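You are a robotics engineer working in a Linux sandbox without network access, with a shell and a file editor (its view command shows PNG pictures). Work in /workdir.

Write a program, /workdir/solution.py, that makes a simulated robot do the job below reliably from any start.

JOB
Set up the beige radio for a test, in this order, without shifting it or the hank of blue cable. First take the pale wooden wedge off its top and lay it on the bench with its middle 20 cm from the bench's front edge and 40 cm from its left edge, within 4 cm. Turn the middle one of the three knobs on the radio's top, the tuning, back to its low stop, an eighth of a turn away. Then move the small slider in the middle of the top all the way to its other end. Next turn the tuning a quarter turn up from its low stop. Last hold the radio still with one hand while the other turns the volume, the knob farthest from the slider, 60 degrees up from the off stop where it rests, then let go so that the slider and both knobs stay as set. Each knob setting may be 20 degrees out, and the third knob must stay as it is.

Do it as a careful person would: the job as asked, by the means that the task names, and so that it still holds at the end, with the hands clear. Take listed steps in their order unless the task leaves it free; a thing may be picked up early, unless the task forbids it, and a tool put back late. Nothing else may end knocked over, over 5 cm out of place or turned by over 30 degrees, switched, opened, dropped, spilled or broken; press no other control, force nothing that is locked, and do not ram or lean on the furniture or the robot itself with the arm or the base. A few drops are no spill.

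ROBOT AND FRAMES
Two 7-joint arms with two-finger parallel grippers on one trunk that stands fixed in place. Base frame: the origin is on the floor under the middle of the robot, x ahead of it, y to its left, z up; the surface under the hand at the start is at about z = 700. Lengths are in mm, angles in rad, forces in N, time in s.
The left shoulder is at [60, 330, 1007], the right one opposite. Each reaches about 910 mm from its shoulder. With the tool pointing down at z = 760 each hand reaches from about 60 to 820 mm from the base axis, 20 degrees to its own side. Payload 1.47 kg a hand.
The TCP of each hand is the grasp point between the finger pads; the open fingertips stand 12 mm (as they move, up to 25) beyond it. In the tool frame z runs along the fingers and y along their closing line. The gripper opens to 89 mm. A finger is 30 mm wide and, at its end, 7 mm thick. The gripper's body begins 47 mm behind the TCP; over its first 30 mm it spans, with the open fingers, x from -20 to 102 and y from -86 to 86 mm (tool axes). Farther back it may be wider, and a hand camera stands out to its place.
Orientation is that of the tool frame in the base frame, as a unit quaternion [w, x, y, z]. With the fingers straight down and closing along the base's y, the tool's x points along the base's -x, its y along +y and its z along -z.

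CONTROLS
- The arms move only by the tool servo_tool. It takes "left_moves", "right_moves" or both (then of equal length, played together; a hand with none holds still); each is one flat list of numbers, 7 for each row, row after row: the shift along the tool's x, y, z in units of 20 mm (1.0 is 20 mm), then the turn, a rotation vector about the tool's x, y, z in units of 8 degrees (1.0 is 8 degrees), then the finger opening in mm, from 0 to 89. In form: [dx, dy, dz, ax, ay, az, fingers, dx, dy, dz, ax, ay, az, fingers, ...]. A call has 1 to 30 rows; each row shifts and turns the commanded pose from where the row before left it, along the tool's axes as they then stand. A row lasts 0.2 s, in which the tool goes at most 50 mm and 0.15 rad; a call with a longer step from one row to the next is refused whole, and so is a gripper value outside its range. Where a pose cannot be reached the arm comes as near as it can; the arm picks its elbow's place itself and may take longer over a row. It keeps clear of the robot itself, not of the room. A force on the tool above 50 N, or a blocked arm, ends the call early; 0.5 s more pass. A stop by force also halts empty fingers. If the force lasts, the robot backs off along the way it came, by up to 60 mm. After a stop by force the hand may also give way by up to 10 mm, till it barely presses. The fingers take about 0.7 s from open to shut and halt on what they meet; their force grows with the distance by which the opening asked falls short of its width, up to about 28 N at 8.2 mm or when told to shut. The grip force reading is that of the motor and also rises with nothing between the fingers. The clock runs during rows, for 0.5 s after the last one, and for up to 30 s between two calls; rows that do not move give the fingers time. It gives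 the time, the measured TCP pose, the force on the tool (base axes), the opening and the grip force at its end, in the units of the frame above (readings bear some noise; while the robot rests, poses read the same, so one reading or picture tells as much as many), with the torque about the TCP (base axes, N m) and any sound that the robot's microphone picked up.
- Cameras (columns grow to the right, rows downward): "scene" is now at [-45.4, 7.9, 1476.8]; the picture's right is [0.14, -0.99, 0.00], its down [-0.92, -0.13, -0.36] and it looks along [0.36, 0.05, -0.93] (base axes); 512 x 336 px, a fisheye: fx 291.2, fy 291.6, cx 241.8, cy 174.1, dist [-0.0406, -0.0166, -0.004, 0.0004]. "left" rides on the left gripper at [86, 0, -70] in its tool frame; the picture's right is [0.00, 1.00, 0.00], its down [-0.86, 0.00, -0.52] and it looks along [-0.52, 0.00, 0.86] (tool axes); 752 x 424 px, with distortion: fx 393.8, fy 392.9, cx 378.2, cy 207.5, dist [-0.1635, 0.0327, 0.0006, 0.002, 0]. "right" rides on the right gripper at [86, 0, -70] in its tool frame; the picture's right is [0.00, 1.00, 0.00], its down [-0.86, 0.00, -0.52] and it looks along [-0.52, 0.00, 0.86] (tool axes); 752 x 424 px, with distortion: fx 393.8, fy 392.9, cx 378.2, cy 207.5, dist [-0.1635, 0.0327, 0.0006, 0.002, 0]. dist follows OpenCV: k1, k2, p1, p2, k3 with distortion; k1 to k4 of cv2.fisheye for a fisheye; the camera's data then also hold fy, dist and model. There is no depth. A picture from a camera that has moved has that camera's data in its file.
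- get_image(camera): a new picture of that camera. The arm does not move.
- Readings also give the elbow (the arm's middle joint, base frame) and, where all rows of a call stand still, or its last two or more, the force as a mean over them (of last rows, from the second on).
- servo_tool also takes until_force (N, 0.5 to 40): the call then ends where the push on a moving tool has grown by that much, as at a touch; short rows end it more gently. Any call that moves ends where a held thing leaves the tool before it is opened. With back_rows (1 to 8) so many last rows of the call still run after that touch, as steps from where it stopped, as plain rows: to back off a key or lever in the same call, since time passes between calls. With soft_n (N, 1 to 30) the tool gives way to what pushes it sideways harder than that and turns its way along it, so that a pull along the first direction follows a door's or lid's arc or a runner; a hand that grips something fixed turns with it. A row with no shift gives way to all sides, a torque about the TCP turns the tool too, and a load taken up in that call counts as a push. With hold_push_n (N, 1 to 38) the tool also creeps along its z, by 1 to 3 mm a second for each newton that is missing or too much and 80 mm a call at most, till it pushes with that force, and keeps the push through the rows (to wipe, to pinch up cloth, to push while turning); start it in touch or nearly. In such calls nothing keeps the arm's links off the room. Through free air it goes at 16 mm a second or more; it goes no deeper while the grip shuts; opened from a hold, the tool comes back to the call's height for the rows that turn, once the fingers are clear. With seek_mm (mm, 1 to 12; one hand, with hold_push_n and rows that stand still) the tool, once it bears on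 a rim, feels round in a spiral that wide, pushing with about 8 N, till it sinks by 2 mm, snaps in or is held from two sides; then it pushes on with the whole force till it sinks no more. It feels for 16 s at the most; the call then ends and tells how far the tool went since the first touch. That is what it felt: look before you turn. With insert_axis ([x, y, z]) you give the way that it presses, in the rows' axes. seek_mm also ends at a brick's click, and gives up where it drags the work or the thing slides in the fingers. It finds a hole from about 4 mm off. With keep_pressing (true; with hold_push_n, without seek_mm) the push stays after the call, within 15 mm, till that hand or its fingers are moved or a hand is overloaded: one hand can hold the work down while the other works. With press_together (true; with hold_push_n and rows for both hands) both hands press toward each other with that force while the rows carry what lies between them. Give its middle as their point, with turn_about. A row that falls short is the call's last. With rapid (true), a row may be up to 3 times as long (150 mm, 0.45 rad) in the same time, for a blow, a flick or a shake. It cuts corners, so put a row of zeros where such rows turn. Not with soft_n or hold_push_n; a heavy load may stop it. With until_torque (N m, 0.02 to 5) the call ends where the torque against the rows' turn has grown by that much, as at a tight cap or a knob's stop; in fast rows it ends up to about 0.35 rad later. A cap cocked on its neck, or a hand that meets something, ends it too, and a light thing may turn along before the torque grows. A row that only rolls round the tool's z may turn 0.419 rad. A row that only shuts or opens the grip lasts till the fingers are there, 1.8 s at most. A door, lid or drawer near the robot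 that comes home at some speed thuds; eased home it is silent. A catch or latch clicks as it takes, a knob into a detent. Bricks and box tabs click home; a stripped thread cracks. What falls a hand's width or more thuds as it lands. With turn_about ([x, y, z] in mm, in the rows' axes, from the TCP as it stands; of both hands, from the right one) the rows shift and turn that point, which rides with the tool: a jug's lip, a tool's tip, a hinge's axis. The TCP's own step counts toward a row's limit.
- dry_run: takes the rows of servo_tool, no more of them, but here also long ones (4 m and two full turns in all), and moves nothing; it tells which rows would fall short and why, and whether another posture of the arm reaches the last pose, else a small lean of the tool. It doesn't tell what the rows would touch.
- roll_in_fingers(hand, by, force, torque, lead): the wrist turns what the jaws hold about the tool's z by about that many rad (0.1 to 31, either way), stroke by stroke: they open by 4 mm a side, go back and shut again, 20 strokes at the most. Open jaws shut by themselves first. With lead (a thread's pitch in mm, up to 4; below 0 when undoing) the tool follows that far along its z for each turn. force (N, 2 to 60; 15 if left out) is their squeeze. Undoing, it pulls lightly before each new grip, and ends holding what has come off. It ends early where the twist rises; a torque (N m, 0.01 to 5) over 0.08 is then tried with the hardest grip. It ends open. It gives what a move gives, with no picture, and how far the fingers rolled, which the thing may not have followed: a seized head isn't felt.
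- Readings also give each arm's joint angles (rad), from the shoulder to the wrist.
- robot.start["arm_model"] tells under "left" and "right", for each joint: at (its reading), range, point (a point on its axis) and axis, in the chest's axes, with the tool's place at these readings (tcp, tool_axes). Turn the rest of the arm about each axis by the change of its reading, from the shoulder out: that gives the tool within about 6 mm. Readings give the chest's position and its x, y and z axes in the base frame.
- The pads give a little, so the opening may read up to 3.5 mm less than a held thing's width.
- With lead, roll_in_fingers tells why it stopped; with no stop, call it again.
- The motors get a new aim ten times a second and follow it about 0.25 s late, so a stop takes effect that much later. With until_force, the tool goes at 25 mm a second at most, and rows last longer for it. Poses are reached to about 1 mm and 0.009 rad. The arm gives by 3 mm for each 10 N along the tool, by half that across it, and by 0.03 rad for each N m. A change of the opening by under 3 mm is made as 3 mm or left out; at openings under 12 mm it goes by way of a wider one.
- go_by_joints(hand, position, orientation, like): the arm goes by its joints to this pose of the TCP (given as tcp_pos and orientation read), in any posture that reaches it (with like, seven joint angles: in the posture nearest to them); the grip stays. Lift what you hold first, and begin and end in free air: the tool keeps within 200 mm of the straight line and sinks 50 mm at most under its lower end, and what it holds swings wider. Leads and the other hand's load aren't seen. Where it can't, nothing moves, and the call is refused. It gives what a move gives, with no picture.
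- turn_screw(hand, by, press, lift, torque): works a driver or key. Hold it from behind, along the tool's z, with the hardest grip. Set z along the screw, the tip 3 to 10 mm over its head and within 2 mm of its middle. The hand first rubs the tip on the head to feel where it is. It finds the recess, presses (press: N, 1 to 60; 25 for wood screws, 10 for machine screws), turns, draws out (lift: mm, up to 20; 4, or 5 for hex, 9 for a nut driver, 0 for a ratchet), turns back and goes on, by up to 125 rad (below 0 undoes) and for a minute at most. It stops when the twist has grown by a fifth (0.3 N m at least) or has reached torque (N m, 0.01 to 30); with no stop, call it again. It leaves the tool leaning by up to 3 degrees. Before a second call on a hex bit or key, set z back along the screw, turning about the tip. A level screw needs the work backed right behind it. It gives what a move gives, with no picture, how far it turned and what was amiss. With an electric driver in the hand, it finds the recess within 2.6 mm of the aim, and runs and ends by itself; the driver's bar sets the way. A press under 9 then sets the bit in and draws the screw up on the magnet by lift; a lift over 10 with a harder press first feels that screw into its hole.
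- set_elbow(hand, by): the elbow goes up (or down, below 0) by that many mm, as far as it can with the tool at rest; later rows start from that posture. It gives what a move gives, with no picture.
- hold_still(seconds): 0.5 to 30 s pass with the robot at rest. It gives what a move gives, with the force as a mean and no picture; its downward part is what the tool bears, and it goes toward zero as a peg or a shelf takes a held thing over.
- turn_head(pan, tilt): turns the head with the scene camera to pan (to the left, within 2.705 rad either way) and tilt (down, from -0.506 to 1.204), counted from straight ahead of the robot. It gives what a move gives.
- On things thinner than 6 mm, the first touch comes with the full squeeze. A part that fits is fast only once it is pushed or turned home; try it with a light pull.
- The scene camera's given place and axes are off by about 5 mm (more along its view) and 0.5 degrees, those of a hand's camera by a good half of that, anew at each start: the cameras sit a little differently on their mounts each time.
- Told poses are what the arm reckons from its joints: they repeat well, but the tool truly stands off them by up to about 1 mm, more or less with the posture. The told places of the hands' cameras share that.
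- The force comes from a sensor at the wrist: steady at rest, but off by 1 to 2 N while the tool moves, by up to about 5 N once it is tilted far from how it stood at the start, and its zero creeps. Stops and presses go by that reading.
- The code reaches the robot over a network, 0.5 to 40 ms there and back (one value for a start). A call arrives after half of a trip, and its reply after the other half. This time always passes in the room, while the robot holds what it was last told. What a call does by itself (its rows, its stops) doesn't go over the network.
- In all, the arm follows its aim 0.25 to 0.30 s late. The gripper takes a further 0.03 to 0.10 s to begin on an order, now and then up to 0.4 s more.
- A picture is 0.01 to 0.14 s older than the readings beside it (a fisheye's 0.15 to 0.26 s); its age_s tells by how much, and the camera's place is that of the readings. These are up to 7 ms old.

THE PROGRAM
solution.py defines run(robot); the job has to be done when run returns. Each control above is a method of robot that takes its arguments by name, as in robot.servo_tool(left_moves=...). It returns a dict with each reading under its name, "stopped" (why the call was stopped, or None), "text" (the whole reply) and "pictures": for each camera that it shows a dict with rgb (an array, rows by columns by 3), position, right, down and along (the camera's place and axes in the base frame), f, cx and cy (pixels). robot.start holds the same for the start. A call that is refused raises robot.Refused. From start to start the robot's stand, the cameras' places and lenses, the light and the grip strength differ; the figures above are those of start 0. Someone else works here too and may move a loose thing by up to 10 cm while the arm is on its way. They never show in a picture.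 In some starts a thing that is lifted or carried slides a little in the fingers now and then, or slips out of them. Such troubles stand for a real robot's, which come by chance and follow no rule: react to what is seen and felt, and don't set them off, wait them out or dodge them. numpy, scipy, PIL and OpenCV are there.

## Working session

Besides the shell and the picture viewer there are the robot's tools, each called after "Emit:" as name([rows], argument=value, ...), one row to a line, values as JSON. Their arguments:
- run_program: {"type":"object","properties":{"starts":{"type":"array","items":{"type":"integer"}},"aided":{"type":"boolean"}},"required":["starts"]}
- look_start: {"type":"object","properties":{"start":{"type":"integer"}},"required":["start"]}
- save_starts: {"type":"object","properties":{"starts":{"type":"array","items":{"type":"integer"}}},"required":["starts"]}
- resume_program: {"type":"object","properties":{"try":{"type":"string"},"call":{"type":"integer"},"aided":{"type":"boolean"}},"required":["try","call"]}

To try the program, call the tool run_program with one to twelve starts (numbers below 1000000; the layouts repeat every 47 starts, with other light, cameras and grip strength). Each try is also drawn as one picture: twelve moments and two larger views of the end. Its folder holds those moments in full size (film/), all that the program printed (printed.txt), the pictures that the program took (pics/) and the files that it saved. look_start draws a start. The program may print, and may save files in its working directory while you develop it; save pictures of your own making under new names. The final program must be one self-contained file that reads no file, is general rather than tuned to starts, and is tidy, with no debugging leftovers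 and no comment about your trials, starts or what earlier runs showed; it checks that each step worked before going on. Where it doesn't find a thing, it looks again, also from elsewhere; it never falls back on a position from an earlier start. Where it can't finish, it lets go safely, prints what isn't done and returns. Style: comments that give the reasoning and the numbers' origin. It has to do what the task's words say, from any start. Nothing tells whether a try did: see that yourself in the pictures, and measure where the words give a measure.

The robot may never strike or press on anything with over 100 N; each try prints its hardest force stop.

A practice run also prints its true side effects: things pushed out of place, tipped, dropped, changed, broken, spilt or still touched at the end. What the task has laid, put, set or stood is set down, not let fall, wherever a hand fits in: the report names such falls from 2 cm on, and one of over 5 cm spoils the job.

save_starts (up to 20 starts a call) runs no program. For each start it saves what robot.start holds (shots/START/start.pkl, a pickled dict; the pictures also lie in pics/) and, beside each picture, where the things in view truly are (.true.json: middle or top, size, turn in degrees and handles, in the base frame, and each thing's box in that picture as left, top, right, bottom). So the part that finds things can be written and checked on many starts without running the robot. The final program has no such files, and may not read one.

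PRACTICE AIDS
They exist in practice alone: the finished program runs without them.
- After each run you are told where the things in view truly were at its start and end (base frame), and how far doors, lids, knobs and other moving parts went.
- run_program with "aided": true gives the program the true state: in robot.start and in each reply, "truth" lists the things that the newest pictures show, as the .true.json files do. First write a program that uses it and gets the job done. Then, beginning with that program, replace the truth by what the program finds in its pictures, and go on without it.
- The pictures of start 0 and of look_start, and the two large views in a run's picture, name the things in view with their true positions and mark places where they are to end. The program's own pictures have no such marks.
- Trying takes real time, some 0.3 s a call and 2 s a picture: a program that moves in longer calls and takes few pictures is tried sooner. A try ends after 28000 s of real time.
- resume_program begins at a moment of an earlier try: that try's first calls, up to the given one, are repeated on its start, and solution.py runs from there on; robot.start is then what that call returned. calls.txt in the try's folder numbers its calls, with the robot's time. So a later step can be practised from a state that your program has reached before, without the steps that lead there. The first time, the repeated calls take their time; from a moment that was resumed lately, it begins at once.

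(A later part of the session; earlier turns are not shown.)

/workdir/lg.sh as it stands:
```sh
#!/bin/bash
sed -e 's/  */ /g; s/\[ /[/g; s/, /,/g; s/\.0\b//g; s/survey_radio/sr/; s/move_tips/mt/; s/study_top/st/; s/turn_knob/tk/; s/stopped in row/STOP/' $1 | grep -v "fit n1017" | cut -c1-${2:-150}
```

Emit:
run_program(starts=[40,41,42,43,44,45])

```text
start 40: the program ran to its end; ended at 259 s after 159 calls; force stops 0; side effects: none; picture: runs/012_start40/film.png
truly, at the start (base frame, mm): pale wooden wedge middle [766.0, 50.0, 806.0], turned -90.0 degrees; repair bench top top [715.0, -152.0, 700.0], turned -90.0 degrees; radio tuning knob middle [741.0, -67.0, 806.0], turned to 45.0 degrees (shut 0.0, open 270.0); radio mode slider middle [740.0, -5.0, 803.0], slid to 0.0 (shut 0.0, open 12.0); portable radio middle [765.0, -5.0, 756.0], turned -90.0 degrees; radio volume knob middle [741.0, -90.0, 806.0], turned to 0.0 degrees (shut 0.0, open 270.0)
truly, at the end (base frame, mm): pale wooden wedge middle [568.0, 69.0, 706.0], turned -62.0 degrees; repair bench top top [715.0, -152.0, 700.0], turned -90.0 degrees; radio tuning knob middle [741.0, -67.0, 806.0], turned to 89.2 degrees (shut 0.0, open 270.0); radio mode slider middle [740.0, -17.0, 803.0], slid to 12.0 (shut 0.0, open 12.0); portable radio middle [765.0, -5.0, 756.0], turned -90.0 degrees; radio volume knob middle [741.0, -90.0, 806.0], turned to 63.4 degrees (shut 0.0, open 270.0); new four-inch woofer middle [710.0, 250.0, 724.0], turned -90.0 degrees; radio tone knob middle [741.0, -44.0, 806.0], turned to 0.0 degrees (shut 0.0, open 270.0); woofer screw middle [675.0, 379.0, 706.0], turned -14.0 degrees; woofer screw middle [696.0, 370.0, 706.0], turned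 76.0 degrees; screw dish middle [690.0, 385.0, 710.0], turned -90.0 degrees; woofer screw middle [684.0, 402.0, 706.0], turned 124.0 degrees; woofer screw middle [707.0, 391.0, 706.0], turned 34.0 degrees; insulating tape middle [830.0, 320.0, 709.0], turned -90.0 degrees; blue cable hank middle [832.0, 56.0, 762.0], turned -90.0 degrees; sanding block middle [850.0, 405.0, 715.0], turned 0.0 degrees
truly, parts that move: radio tuning knob turns from 0 (shut) to 270 (open) degrees: 45 at the start, -0 to 89.2 on the way, 89.2 at the end; radio mode slider slides from 0 (shut) to 12 (open) mm: 0 at the start, 0 to 12 on the way, 12 at the end; radio volume knob turns from 0 (shut) to 270 (open) degrees: 0 at the start, 0 to 63.4 on the way, 63.4 at the end; radio tone knob turns from 0 (shut) to 270 (open) degrees: 0 at the start, 0 to 0 on the way, 0 at the end; left bench drawer slides from 0 (shut) to 280 (open) mm: 0 at the start, 0 to 0 on the way, 0 at the end
Tuning 88, volume 63, third knob moved by 0 degrees; slider 0.5 mm from its end.
The radio is set up.

start 41: the program ran to its end; ended at 283 s after 179 calls; force stops 0; side effects: none; picture: runs/012_start41/film.png
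truly, at the start (base frame, mm): pale wooden wedge middle [816.0, 50.0, 806.0], turned -90.0 degrees; repair bench top top [765.0, -152.0, 700.0], turned -90.0 degrees; radio tuning knob middle [791.0, -67.0, 806.0], turned to 45.0 degrees (shut 0.0, open 270.0); portable radio middle [815.0, -5.0, 756.0], turned -90.0 degrees; radio volume knob middle [791.0, -90.0, 806.0], turned to 0.0 degrees (shut 0.0, open 270.0)
truly, at the end (base frame, mm): pale wooden wedge middle [616.0, 70.0, 706.0], turned -62.0 degrees; repair bench top top [765.0, -152.0, 700.0], turned -90.0 degrees; radio tuning knob middle [790.0, -67.0, 806.0], turned to 92.5 degrees (shut 0.0, open 270.0); radio mode slider middle [789.0, -17.0, 803.0], slid to 12.0 (shut 0.0, open 12.0); portable radio middle [814.0, -5.0, 756.0], turned -91.0 degrees; radio volume knob middle [789.0, -90.0, 806.0], turned to 59.9 degrees (shut 0.0, open 270.0); new four-inch woofer middle [760.0, 250.0, 724.0], turned -90.0 degrees; woofer screw middle [725.0, 379.0, 706.0], turned -14.0 degrees; radio tone knob middle [790.0, -44.0, 806.0], turned to 0.0 degrees (shut 0.0, open 270.0); woofer screw middle [746.0, 370.0, 706.0], turned 76.0 degrees; screw dish middle [740.0, 385.0, 710.0], turned -90.0 degrees; woofer screw middle [734.0, 402.0, 706.0], turned 124.0 degrees; woofer screw middle [757.0, 391.0, 706.0], turned 34.0 degrees; insulating tape middle [880.0, 320.0, 709.0], turned -90.0 degrees; blue cable hank middle [882.0, 55.0, 762.0], turned -90.0 degrees; sanding block middle [900.0, 405.0, 715.0], turned 0.0 degrees
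truly, parts that move: radio tuning knob turns from 0 (shut) to 270 (open) degrees: 45 at the start, 1.4 to 92.5 on the way, 92.5 at the end; radio volume knob turns from 0 (shut) to 270 (open) degrees: 0 at the start, 0 to 68.2 on the way, 59.9 at the end; radio tone knob turns from 0 (shut) to 270 (open) degrees: 0 at the start, 0 to 0 on the way, 0 at the end; radio mode slider slides from 0 (shut) to 12 (open) mm: 0 at the start, 0 to 12 on the way, 12 at the end; left bench drawer slides from 0 (shut) to 280 (open) mm: 0 at the start, 0 to 0 on the way, 0 at the end
Tuning 93, volume 58, third knob moved by -0 degrees; slider 0.2 mm from its end.
The radio is set up.

start 42: the program ran to its end; ended at 258 s after 157 calls; force stops 0; side effects: none; picture: runs/012_start42/film.png
truly, at the start (base frame, mm): pale wooden wedge middle [766.0, 50.0, 806.0], turned -90.0 degrees; repair bench top top [715.0, -152.0, 700.0], turned -90.0 degrees; radio tuning knob middle [741.0, -67.0, 806.0], turned to 45.0 degrees (shut 0.0, open 270.0); radio mode slider middle [740.0, -5.0, 803.0], slid to 0.0 (shut 0.0, open 12.0); portable radio middle [765.0, -5.0, 756.0], turned -90.0 degrees; radio volume knob middle [741.0, -90.0, 806.0], turned to 0.0 degrees (shut 0.0, open 270.0)
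truly, at the end (base frame, mm): pale wooden wedge middle [568.0, 70.0, 706.0], turned -63.0 degrees; repair bench top top [715.0, -152.0, 700.0], turned -90.0 degrees; radio tuning knob middle [740.0, -67.0, 806.0], turned to 88.0 degrees (shut 0.0, open 270.0); radio mode slider middle [739.0, -17.0, 803.0], slid to 12.0 (shut 0.0, open 12.0); portable radio middle [765.0, -5.0, 756.0], turned -90.0 degrees; radio volume knob middle [740.0, -90.0, 806.0], turned to 66.6 degrees (shut 0.0, open 270.0); new four-inch woofer middle [710.0, 250.0, 724.0], turned -90.0 degrees; woofer screw middle [675.0, 379.0, 706.0], turned -14.0 degrees; radio tone knob middle [740.0, -44.0, 806.0], turned to 0.0 degrees (shut 0.0, open 270.0); woofer screw middle [696.0, 370.0, 706.0], turned 76.0 degrees; screw dish middle [690.0, 385.0, 710.0], turned -90.0 degrees; woofer screw middle [684.0, 402.0, 706.0], turned 124.0 degrees; woofer screw middle [707.0, 391.0, 706.0], turned 34.0 degrees; insulating tape middle [830.0, 320.0, 709.0], turned -90.0 degrees; blue cable hank middle [832.0, 56.0, 762.0], turned -90.0 degrees; sanding block middle [850.0, 405.0, 715.0], turned 0.0 degrees
truly, parts that move: radio tuning knob turns from 0 (shut) to 270 (open) degrees: 45 at the start, 0 to 88 on the way, 88 at the end; radio mode slider slides from 0 (shut) to 12 (open) mm: 0 at the start, 0 to 12 on the way, 12 at the end; radio volume knob turns from 0 (shut) to 270 (open) degrees: 0 at the start, 0 to 66.6 on the way, 66.6 at the end; radio tone knob turns from 0 (shut) to 270 (open) degrees: 0 at the start, 0 to 0 on the way, 0 at the end; left bench drawer slides from 0 (shut) to 280 (open) mm: 0 at the start, 0 to 0 on the way, 0 at the end; right bench drawer slides from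 0 (shut) to 280 (open) mm: 0 at the start, 0 to 0 on the way, 0 at the end
Tuning 87, volume 66, third knob moved by -1 degrees; slider 0.4 mm from its end.
The radio is set up.

start 43: the program ran to its end; ended at 284 s after 182 calls; force stops 0; side effects: none; picture: runs/012_start43/film.png
truly, at the start (base frame, mm): pale wooden wedge middle [816.0, 50.0, 806.0], turned -90.0 degrees; repair bench top top [765.0, -152.0, 700.0], turned -90.0 degrees; radio tuning knob middle [791.0, -67.0, 806.0], turned to 45.0 degrees (shut 0.0, open 270.0); radio mode slider middle [790.0, -5.0, 803.0], slid to 0.0 (shut 0.0, open 12.0); portable radio middle [815.0, -5.0, 756.0], turned -90.0 degrees; radio volume knob middle [791.0, -90.0, 806.0], turned to 0.0 degrees (shut 0.0, open 270.0)
truly, at the end (base frame, mm): pale wooden wedge middle [619.0, 74.0, 706.0], turned -62.0 degrees; repair bench top top [765.0, -152.0, 700.0], turned -90.0 degrees; radio tuning knob middle [789.0, -67.0, 806.0], turned to 87.6 degrees (shut 0.0, open 270.0); radio mode slider middle [788.0, -17.0, 803.0], slid to 12.0 (shut 0.0, open 12.0); portable radio middle [814.0, -5.0, 756.0], turned -91.0 degrees; radio volume knob middle [788.0, -90.0, 806.0], turned to 63.6 degrees (shut 0.0, open 270.0); new four-inch woofer middle [760.0, 250.0, 724.0], turned -90.0 degrees; woofer screw middle [725.0, 379.0, 706.0], turned -14.0 degrees; radio tone knob middle [789.0, -44.0, 806.0], turned to 0.0 degrees (shut 0.0, open 270.0); woofer screw middle [746.0, 370.0, 706.0], turned 76.0 degrees; screw dish middle [740.0, 385.0, 710.0], turned -90.0 degrees; woofer screw middle [734.0, 402.0, 706.0], turned 124.0 degrees; woofer screw middle [757.0, 391.0, 706.0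], turned 34.0 degrees; insulating tape middle [880.0, 320.0, 709.0], turned -90.0 degrees; blue cable hank middle [882.0, 55.0, 762.0], turned -90.0 degrees; sanding block middle [900.0, 405.0, 715.0], turned 0.0 degrees
truly, parts that move: radio tuning knob turns from 0 (shut) to 270 (open) degrees: 45 at the start, 1.9 to 87.6 on the way, 87.6 at the end; radio mode slider slides from 0 (shut) to 12 (open) mm: 0 at the start, 0 to 12 on the way, 12 at the end; radio volume knob turns from 0 (shut) to 270 (open) degrees: 0 at the start, 0 to 69.3 on the way, 63.6 at the end; radio tone knob turns from 0 (shut) to 270 (open) degrees: 0 at the start, 0 to 0 on the way, 0 at the end; left bench drawer slides from 0 (shut) to 280 (open) mm: 0 at the start, 0 to 0 on the way, 0 at the end
Tuning 88, volume 64, third knob moved by -1 degrees; slider 0.3 mm from its end.
The radio is set up.

start 44: the program ran to its end; ended at 289 s after 183 calls; force stops 0; side effects: none; picture: runs/012_start44/film.png
truly, at the start (base frame, mm): pale wooden wedge middle [766.0, 50.0, 806.0], turned -90.0 degrees; repair bench top top [715.0, -152.0, 700.0], turned -90.0 degrees; radio tuning knob middle [741.0, -67.0, 806.0], turned to 45.0 degrees (shut 0.0, open 270.0); radio mode slider middle [740.0, -5.0, 803.0], slid to 0.0 (shut 0.0, open 12.0); portable radio middle [765.0, -5.0, 756.0], turned -90.0 degrees; radio volume knob middle [741.0, -90.0, 806.0], turned to 0.0 degrees (shut 0.0, open 270.0)
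truly, at the end (base frame, mm): pale wooden wedge middle [566.0, 75.0, 706.0], turned -62.0 degrees; repair bench top top [715.0, -152.0, 700.0], turned -90.0 degrees; radio tuning knob middle [738.0, -67.0, 806.0], turned to 89.6 degrees (shut 0.0, open 270.0); radio mode slider middle [738.0, -17.0, 803.0], slid to 12.0 (shut 0.0, open 12.0); portable radio middle [763.0, -5.0, 756.0], turned -91.0 degrees; radio volume knob middle [738.0, -90.0, 806.0], turned to 60.9 degrees (shut 0.0, open 270.0); new four-inch woofer middle [710.0, 250.0, 724.0], turned -90.0 degrees; woofer screw middle [675.0, 379.0, 706.0], turned -14.0 degrees; radio tone knob middle [738.0, -44.0, 806.0], turned to 0.0 degrees (shut 0.0, open 270.0); woofer screw middle [696.0, 370.0, 706.0], turned 76.0 degrees; screw dish middle [690.0, 385.0, 710.0], turned -90.0 degrees; woofer screw middle [684.0, 402.0, 706.0], turned 124.0 degrees; woofer screw middle [707.0, 391.0, 706.0], turned 34.0 degrees; insulating tape middle [830.0, 320.0, 709.0], turned -90.0 degrees; blue cable hank middle [832.0, 55.0, 762.0], turned -90.0 degrees; sanding block middle [850.0, 405.0, 715.0], turned 0.0 degrees
truly, parts that move: radio tuning knob turns from 0 (shut) to 270 (open) degrees: 45 at the start, -0 to 89.6 on the way, 89.6 at the end; radio mode slider slides from 0 (shut) to 12 (open) mm: 0 at the start, 0 to 12 on the way, 12 at the end; radio volume knob turns from 0 (shut) to 270 (open) degrees: 0 at the start, 0 to 67.8 on the way, 60.9 at the end; radio tone knob turns from 0 (shut) to 270 (open) degrees: 0 at the start, 0 to 0 on the way, 0 at the end; left bench drawer slides from 0 (shut) to 280 (open) mm: 0 at the start, 0 to 0 on the way, 0 at the end
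Tuning 90, volume 60, third knob moved by 2 degrees; slider 0.5 mm from its end.
The radio is set up.

start 45: the program ran to its end; ended at 289 s after 182 calls; force stops 0; side effects: none; picture: runs/012_start45/film.png
truly, at the start (base frame, mm): pale wooden wedge middle [766.0, 50.0, 806.0], turned -90.0 degrees; repair bench top top [715.0, -152.0, 700.0], turned -90.0 degrees; radio tuning knob middle [741.0, -67.0, 806.0], turned to 45.0 degrees (shut 0.0, open 270.0); portable radio middle [765.0, -5.0, 756.0], turned -90.0 degrees; radio volume knob middle [741.0, -90.0, 806.0], turned to 0.0 degrees (shut 0.0, open 270.0); radio tone knob middle [741.0, -44.0, 806.0], turned to 0.0 degrees (shut 0.0, open 270.0)
truly, at the end (base frame, mm): pale wooden wedge middle [571.0, 69.0, 706.0], turned -62.0 degrees; repair bench top top [715.0, -152.0, 700.0], turned -90.0 degrees; radio tuning knob middle [739.0, -67.0, 806.0], turned to 90.4 degrees (shut 0.0, open 270.0); radio mode slider middle [739.0, -17.0, 803.0], slid to 12.0 (shut 0.0, open 12.0); portable radio middle [764.0, -5.0, 756.0], turned -91.0 degrees; radio volume knob middle [739.0, -90.0, 806.0], turned to 58.7 degrees (shut 0.0, open 270.0); new four-inch woofer middle [710.0, 250.0, 724.0], turned -90.0 degrees; radio tone knob middle [739.0, -44.0, 806.0], turned to 0.0 degrees (shut 0.0, open 270.0); woofer screw middle [675.0, 379.0, 706.0], turned -14.0 degrees; woofer screw middle [696.0, 370.0, 706.0], turned 76.0 degrees; screw dish middle [690.0, 385.0, 710.0], turned -90.0 degrees; woofer screw middle [684.0, 402.0, 706.0], turned 124.0 degrees; woofer screw middle [707.0, 391.0, 706.0], turned 34.0 degrees; insulating tape middle [830.0, 320.0, 709.0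], turned -90.0 degrees; blue cable hank middle [832.0, 56.0, 762.0], turned -90.0 degrees; sanding block middle [850.0, 405.0, 715.0], turned 0.0 degrees
truly, parts that move: radio tuning knob turns from 0 (shut) to 270 (open) degrees: 45 at the start, 0 to 90.4 on the way, 90.4 at the end; radio volume knob turns from 0 (shut) to 270 (open) degrees: 0 at the start, 0 to 70.1 on the way, 58.7 at the end; radio tone knob turns from 0 (shut) to 270 (open) degrees: 0 at the start, 0 to 0 on the way, 0 at the end; radio mode slider slides from 0 (shut) to 12 (open) mm: 0 at the start, 0 to 12 on the way, 12 at the end; left bench drawer slides from 0 (shut) to 280 (open) mm: 0 at the start, 0 to 0 on the way, 0 at the end
Tuning 92, volume 57, third knob moved by 0 degrees; slider 0.5 mm from its end.
The radio is set up.
```

```bash
cd /workdir; for s in 44 43; do echo == $s; ./lg.sh runs/012_start$s/log.txt | grep -E "tk|lower_tips|read_knob|n828 0.9|find_goal \(|measure_top" | awk '/find_goal/{p=1} /measure_top/{print} p' | sed -e 's/^[0-9]* [0-9]*s //; s/ > fit n828/   R/; s/ > read_knob//' | cut -c1-85 > /tmp/l$s; done; paste <(cut -c1-80 /tmp/l44 | awk '{printf "%-80s\n",$0}') /tmp/l43 | head -100
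```

```text
== 44
== 43
 > measure_top 800.1622794473832                                                	 > measure_top 799.797796463873
 > find_goal ('562.2,72.9',array([1.8,-1.2,-2.7,-1. ,2.7,-4.9]))                	 > find_goal ('616,73.4',array([-2.4,-0.8,4.8,-0.7,1.6,0.2]))
   R 0.92 740.4,-67.3 0                                                         	   R 0.95 790.3,-66.6 -0.2
r mt<lower_tips tip [762.9 49.6 804.2] F [-1.1 -0. 0.7] gap 68 0                	r mt<lower_tips tip [812.9 50.3 803.6] F [0.5 0.8 0.2] gap 68 0 
   R 0.95 740.6,-67.2 0.1                                                       	   R 0.96 790.5,-66.3 -0.4
 ('tone',-1.4)                                                                  	 ('tone',0.6)
   R 0.95 740.5,-67.1 0                                                         	   R 0.96 790.5,-66.3 -0.4
 ('tuning',44.2)                                                                	 ('tuning',44.4)
r mt<tk tip [740.7 -67.1 830.4] F [-1. 0.4 1.1] gap 20.9 0                      	r mt<tk tip [790.7 -66.6 829.4] F [0.6 0.2 0.6] gap 20.8 0 
r mt<lower_tips tip [740.9 -66.8 804.6] F [-1. 0.1 1. ] gap 20.9 0              	r mt<lower_tips tip [790.7 -66.7 803.9] F [0.5 0.1 0.6] gap 20.8 0 
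r grip<tk tip [741. -67. 804.8] F [0.7 0.9 1. ] gap 12.1 5.8                    	r grip<tk tip [790.8 -66.9 804. ] F [0.8 0. 0.8] gap 12 3.7 
r swing<tk tip [740.4 -67.3 805. ] F [-1. 0.3 0.9] gap 12.1 5.5                 	r swing<tk tip [790.4 -67.2 804. ] F [1.8 -1. 0.7] gap 12 2.8 
r grip<tk tip [740.4 -67.3 804.9] F [-1.2 0.2 0.8] gap 20.9 0.1                 	r grip<tk tip [790.2 -66.2 803.8] F [0.7 -0. 0.4] gap 21.2 0 
r swing<tk tip [740.1 -67.1 804.7] F [-1. 0. 0.9] gap 20.9 0                    	r swing<tk tip [790.5 -66.6 803.9] F [0.5 0.1 0.6] gap 21.2 0.1 
r grip<tk tip [740.3 -67.3 804.9] F [-1.1 0.1 0.8] gap 12.1 10.4                	r grip<tk tip [790.6 -66.7 803.9] F [0.9 0.2 0.7] gap 12.4 5.4 
r swing<tk tip [740.2 -67.6 805. ] F [-1. 0.2 1. ] gap 12.1 10.5                	r swing<tk tip [790.3 -67. 804.2] F [0.5 0. 0.9] gap 12 4.8 
r grip<tk tip [740.2 -67.5 805.1] F [-1.3 0.3 0.9] gap 20.9 0.1                 	r grip<tk tip [790.3 -66.9 804.2] F [0.4 0.2 0.6] gap 21.2 0.1 
r swing<tk tip [740. -67.6 804.9] F [-1. -0. 1.] gap 20.9 0.2                   	r swing<tk tip [790.3 -66.4 804. ] F [0.9 0.4 0.5] gap 21.2 0 
r grip<tk tip [740. -67.7 804.9] F [-1. 0.2 1.1] gap 12.1 11.5                  	r grip<tk tip [790.3 -66.4 804.1] F [0.7 0.4 0.4] gap 12 5.4 
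r swing<tk tip [740. -68.2 804.8] F [-1.3 0. 0.8] gap 12.1 11.1                 	r swing<tk tip [790.3 -66.8 804.4] F [0.7 -0.1 0.9] gap 12 5.4 
r grip<tk tip [740. -68.2 804.7] F [-1.1 0.3 0.8] gap 20.9 0.1                  	r grip<tk tip [790.3 -66.8 804.3] F [0.6 -0. 0.5] gap 21.2 0 
   R 0.95 739.9,-67.4 -0                                                        	   R 0.96 789.9,-66.1 -0.5
 ('tuning',-0.5)                                                                	 ('tuning',1.7)
   R 0.94 739.7,-66.8 -0.2                                                      	   R 0.96 789.7,-66.5 -0.5
r mt<lower_tips tip [739.1 9.6 803. ] F [-0.7 0. 0.8] gap 0 22.7                	r mt<lower_tips tip [789.7 9.4 802.1] F [0.6 1. -0. ] gap 0 15.9 
   R 0.95 739.6,-67.2 -0                                                        	   R 0.96 789.9,-66.4 -0.6
   R 0.95 739.5,-67.1 -0.1                                                      	   R 0.96 789.8,-66.3 -0.5
 ('tuning',1.2)                                                                 	 ('tuning',2.6)
r mt<tk tip [739.2 -66.7 830. ] F [-1. 0.1 0.7] gap 20.9 0                      	r mt<tk tip [789.9 -66.3 829.4] F [0.9 0.1 0.6] gap 21.6 0.1 
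r mt<lower_tips tip [739.4 -67. 804.4] F [-1.2 0.2 1.1] gap 20.9 0              	r mt<lower_tips tip [789.7 -66.1 804.3] F [0.8 -0.1 0.3] gap 21.6 0 
r grip<tk tip [739.7 -67.2 804.6] F [-1.1 0.1 1.1] gap 12.1 11.1                	r grip<tk tip [789.9 -66.3 804.4] F [1.4 -0.1 0.4] gap 12 4.4 
r swing<tk tip [739.8 -67.3 804.6] F [-1.3 0.2 1.3] gap 12.1 11.2               	r swing<tk tip [789.8 -66.5 804.7] F [1. 0.3 0.8] gap 12 3.9 
r grip<tk tip [739.8 -67.2 804.5] F [-1.2 0. 1.2] gap 20.9 0                    	r grip<tk tip [789.7 -66.5 804.2] F [0.9 0.2 0.6] gap 21.2 0 
r swing<tk tip [739.7 -67.2 805. ] F [-1.2 0.3 0.7] gap 20.9 0.1                	r swing<tk tip [789.4 -66.5 804. ] F [0.6 -0.3 0.3] gap 21.2 0.1 
r grip<tk tip [739.6 -67.2 805. ] F [-0.9 0.3 0.7] gap 12.1 5.7                 	r grip<tk tip [789.3 -66.5 804. ] F [0.8 -0.4 0.1] gap 12 5 
r swing<tk tip [739.6 -67.3 805. ] F [-1.1 0.3 1.1] gap 12.1 5.9                	r swing<tk tip [789.6 -66.7 804. ] F [1.1 0.6 0.7] gap 12 4.8 
r grip<tk tip [739.6 -67.3 805. ] F [-1.2 0.2 1. ] gap 20.9 0                   	r grip<tk tip [789.6 -66.7 803.9] F [1.1 0.4 0.6] gap 21.2 0.1 
r swing<tk tip [739.8 -67.7 804.9] F [-1.3 0.3 0.9] gap 20.9 0.1                	r swing<tk tip [789.6 -67. 804.6] F [0.6 -0.2 0.5] gap 21.2 0 
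r grip<tk tip [739.7 -67.8 805. ] F [-1.1 0.3 1.1] gap 12.1 11.2                	r grip<tk tip [789.5 -66.9 804.6] F [0.7 -0.1 0.4] gap 12 4.5 
r swing<tk tip [739.4 -67.6 805.3] F [-0.7 0.1 0.9] gap 12.1 11.2               	r swing<tk tip [789.6 -66.9 804.6] F [0.8 0.1 0.3] gap 12 4.6 
r grip<tk tip [739.4 -67.5 805.2] F [-0.8 0.1 0.9] gap 20.9 0                   	r grip<tk tip [789.6 -66.9 804.5] F [0.7 -0.1 0.3] gap 20.8 0.1 
r swing<tk tip [739.5 -67.7 804.6] F [-1.2 0. 1.2] gap 20.9 0.1                 	r swing<tk tip [789.7 -67. 803.7] F [0.9 0.2 0.4] gap 20.8 0.1 
r grip<tk tip [739.6 -67.8 804.7] F [-1.1 -0.1 1.2] gap 12.1 11.4               	r grip<tk tip [789.8 -67.1 803.8] F [1. -0.2 0.6] gap 12 4.9 
r swing<tk tip [739.3 -67.6 804.7] F [-1.2 0. 1. ] gap 12.1 11                  	r swing<tk tip [789.5 -67.1 804.2] F [0.9 0.4 0.4] gap 12 5 
r grip<tk tip [739.3 -67.6 804.6] F [-1.1 0.1 1. ] gap 20.9 0.1                 	r grip<tk tip [789.5 -67. 804.1] F [0.8 0.4 0.3] gap 21.2 0 
   R 0.95 738.9,-67 -0                                                          	   R 0.96 789.5,-66 -0.6
 ('tuning',90.6)                                                                	 ('tuning',86.5)
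   R 0.94 738.8,-66.8 -0.2                                                      	   R 0.96 789.4,-66.1 -0.6
 ('volume',1)                                                                   	 ('volume',-0.9)
l mt<lower_tips tip [739.4 65.3 804.1] F [-0.2 0.1 0. ] gap 29.7 0.1            	l mt<lower_tips tip [790.6 65.8 802.6] F [0.3 -1.1 0.1] gap 29.6 0 
   R 0.95 738.8,-67 -0.4                                                        	   R 0.96 789.5,-66.1 -0.7
 ('volume',-1.6)                                                                	 ('volume',-1)
r mt<tk tip [738.5 -90.6 830.4] F [-0.8 0.3 1.1] gap 20.5 0.1 LF 8.1            	r mt<tk tip [788.7 -89.7 830.1] F [0.7 -0.1 0.9] gap 20.8 0 LF 9.1 
r mt<lower_tips tip [738.7 -90.7 805. ] F [-1. 0.3 0.9] gap 20.5 0.3 LF 8.3     	r mt<lower_tips tip [788.9 -90.2 804.4] F [0.8 -0.1 0.5] gap 20.8 0.1 LF 9.4 
r grip<tk tip [738.9 -91. 805.3] F [-0.1 0.3 0.9] gap 11.7 3 LF 8.3             	r grip<tk tip [789.1 -90.6 804.8] F [2.1 -0.4 0.5] gap 12 2.1 LF 9.3 
r swing<tk tip [738.9 -90.5 805.7] F [-0.3 -0.2 1.2] gap 11.7 3.1 LF 8.1        	r swing<tk tip [789.3 -90.1 805.2] F [2.2 -0.1 0.6] gap 12 3.2 LF 9.4 
r grip<tk tip [738.7 -90.5 805.9] F [-0.8 -0. 1. ] gap 20.9 0.1 LF 8.2          	r grip<tk tip [788.6 -90. 804.5] F [1.2 -0.1 0.5] gap 20.8 0.1 LF 9.2 
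r swing<tk tip [737.9 -90.8 805.2] F [-1.4 0.2 0.8] gap 20.9 0 LF 8.4           	r swing<tk tip [788.8 -90.3 804.7] F [0.8 -0.1 0.4] gap 20.8 0.1 LF 9.3 
r grip<tk tip [738.4 -91.3 805.4] F [-0.2 0.2 1.2] gap 11.7 11.8 LF 8.3         	r grip<tk tip [789. -90.7 805.1] F [2.5 -0.1 0.5] gap 11.6 9.8 LF 9.2 
r swing<tk tip [738. -91.3 805.5] F [-0.2 -0. 1. ] gap 11.7 11.8 LF 8.1         	r swing<tk tip [788.7 -90.3 805.1] F [2.2 0.1 2.4] gap 11.6 9.7 LF 9.3 
r grip<tk tip [737.8 -91.3 805.7] F [-0.6 0.1 1. ] gap 20.5 0 LF 8.1            	r grip<tk tip [788.4 -90.5 804.4] F [1. 0. 0.8] gap 20.8 0 LF 9.1 
r swing<tk tip [737.4 -91.3 805.5] F [-1.1 -0. 0.9] gap 20.5 0 LF 8.1           	r swing<tk tip [787.9 -90.2 805.1] F [0.8 -0.3 0.6] gap 20.8 0 LF 9 
r grip<tk tip [737.6 -91.6 805.4] F [-0.1 -0.1 0.7] gap 11.7 3.3 LF 8.2         	r grip<tk tip [788.2 -90.8 805.3] F [2.5 -0.4 0.3] gap 11.6 2.4 LF 9.3 
r swing<tk tip [737.6 -91.3 805.6] F [-3.2 -1.2 1.2] gap 11.7 3.2 LF 7.9        	r swing<tk tip [788. -90.4 805.2] F [2.6 -0.1 0.5] gap 11.6 2.9 LF 9 
r grip<tk tip [737.4 -91.1 805.4] F [-1.3 -0.1 1. ] gap 20.5 0 LF 8             	r grip<tk tip [787.8 -90.4 805.5] F [1.2 0.3 0.5] gap 20.8 0 LF 9.2 
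 ('volume',68.2)                                                                	   R 0.90 788.7,-65.9 -1.3
l mt<lower_tips tip [739.7 65. 803.9] F [-0.1 0. -0.1] gap 29.7 0               	 ('volume',70.7)
 ('volume',67.1)                                                                	l mt<lower_tips tip [791.5 66.3 802.3] F [0.5 -1.3 0.3] gap 29.6 0 
r mt<tk tip [736.2 -90.9 831.1] F [-0.8 0.1 1. ] gap 21.1 0.1 LF 8              	   R 0.90 788.6,-65.9 -1.3
r mt<lower_tips tip [736.3 -90.6 806.2] F [-0.9 -0.1 1.4] gap 21.1 0.1 LF 8     	 ('volume',68.2)
r grip<tk tip [737. -91.4 806.1] F [0.3 -0.4 1.3] gap 11.7 3.9 LF 8.1           	r mt<tk tip [786.7 -89.8 830.7] F [1.1 0.1 0.6] gap 20.4 0.1 LF 8.5 
r swing<tk tip [737.1 -91.5 806. ] F [0. -0.3 1.2] gap 11.7 3.4 LF 8            	r mt<lower_tips tip [787.1 -89. 805.6] F [1. -0. 0.5] gap 20.4 0.1 LF 8.3 
r grip<tk tip [736.7 -91.1 805.2] F [-0.8 -0.1 1. ] gap 20.5 0.2 LF 7.9         	r grip<tk tip [787.6 -90.4 805.9] F [2.2 -1.1 0.9] gap 11.6 3.3 LF 8.6 
 ('volume',60.3)                                                                	r swing<tk tip [787.9 -90.7 805.7] F [3.5 -2.1 2. ] gap 11.6 2.3 LF 8.5 
 ('tone',0.1)                                                                   	r grip<tk tip [787.1 -90.1 805.3] F [1. -0.4 0.8] gap 20.8 0.1 LF 8.4 
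 ('tuning',89.9)                                                                	   R 0.90 788,-65.9 -1.4
 ('volume',60.2)                                                                	 ('volume',63)
	   R 0.90 788.1,-66 -1.3
	 ('tone',0.1)
	 ('tuning',87.7)
	 ('volume',63.7)
```

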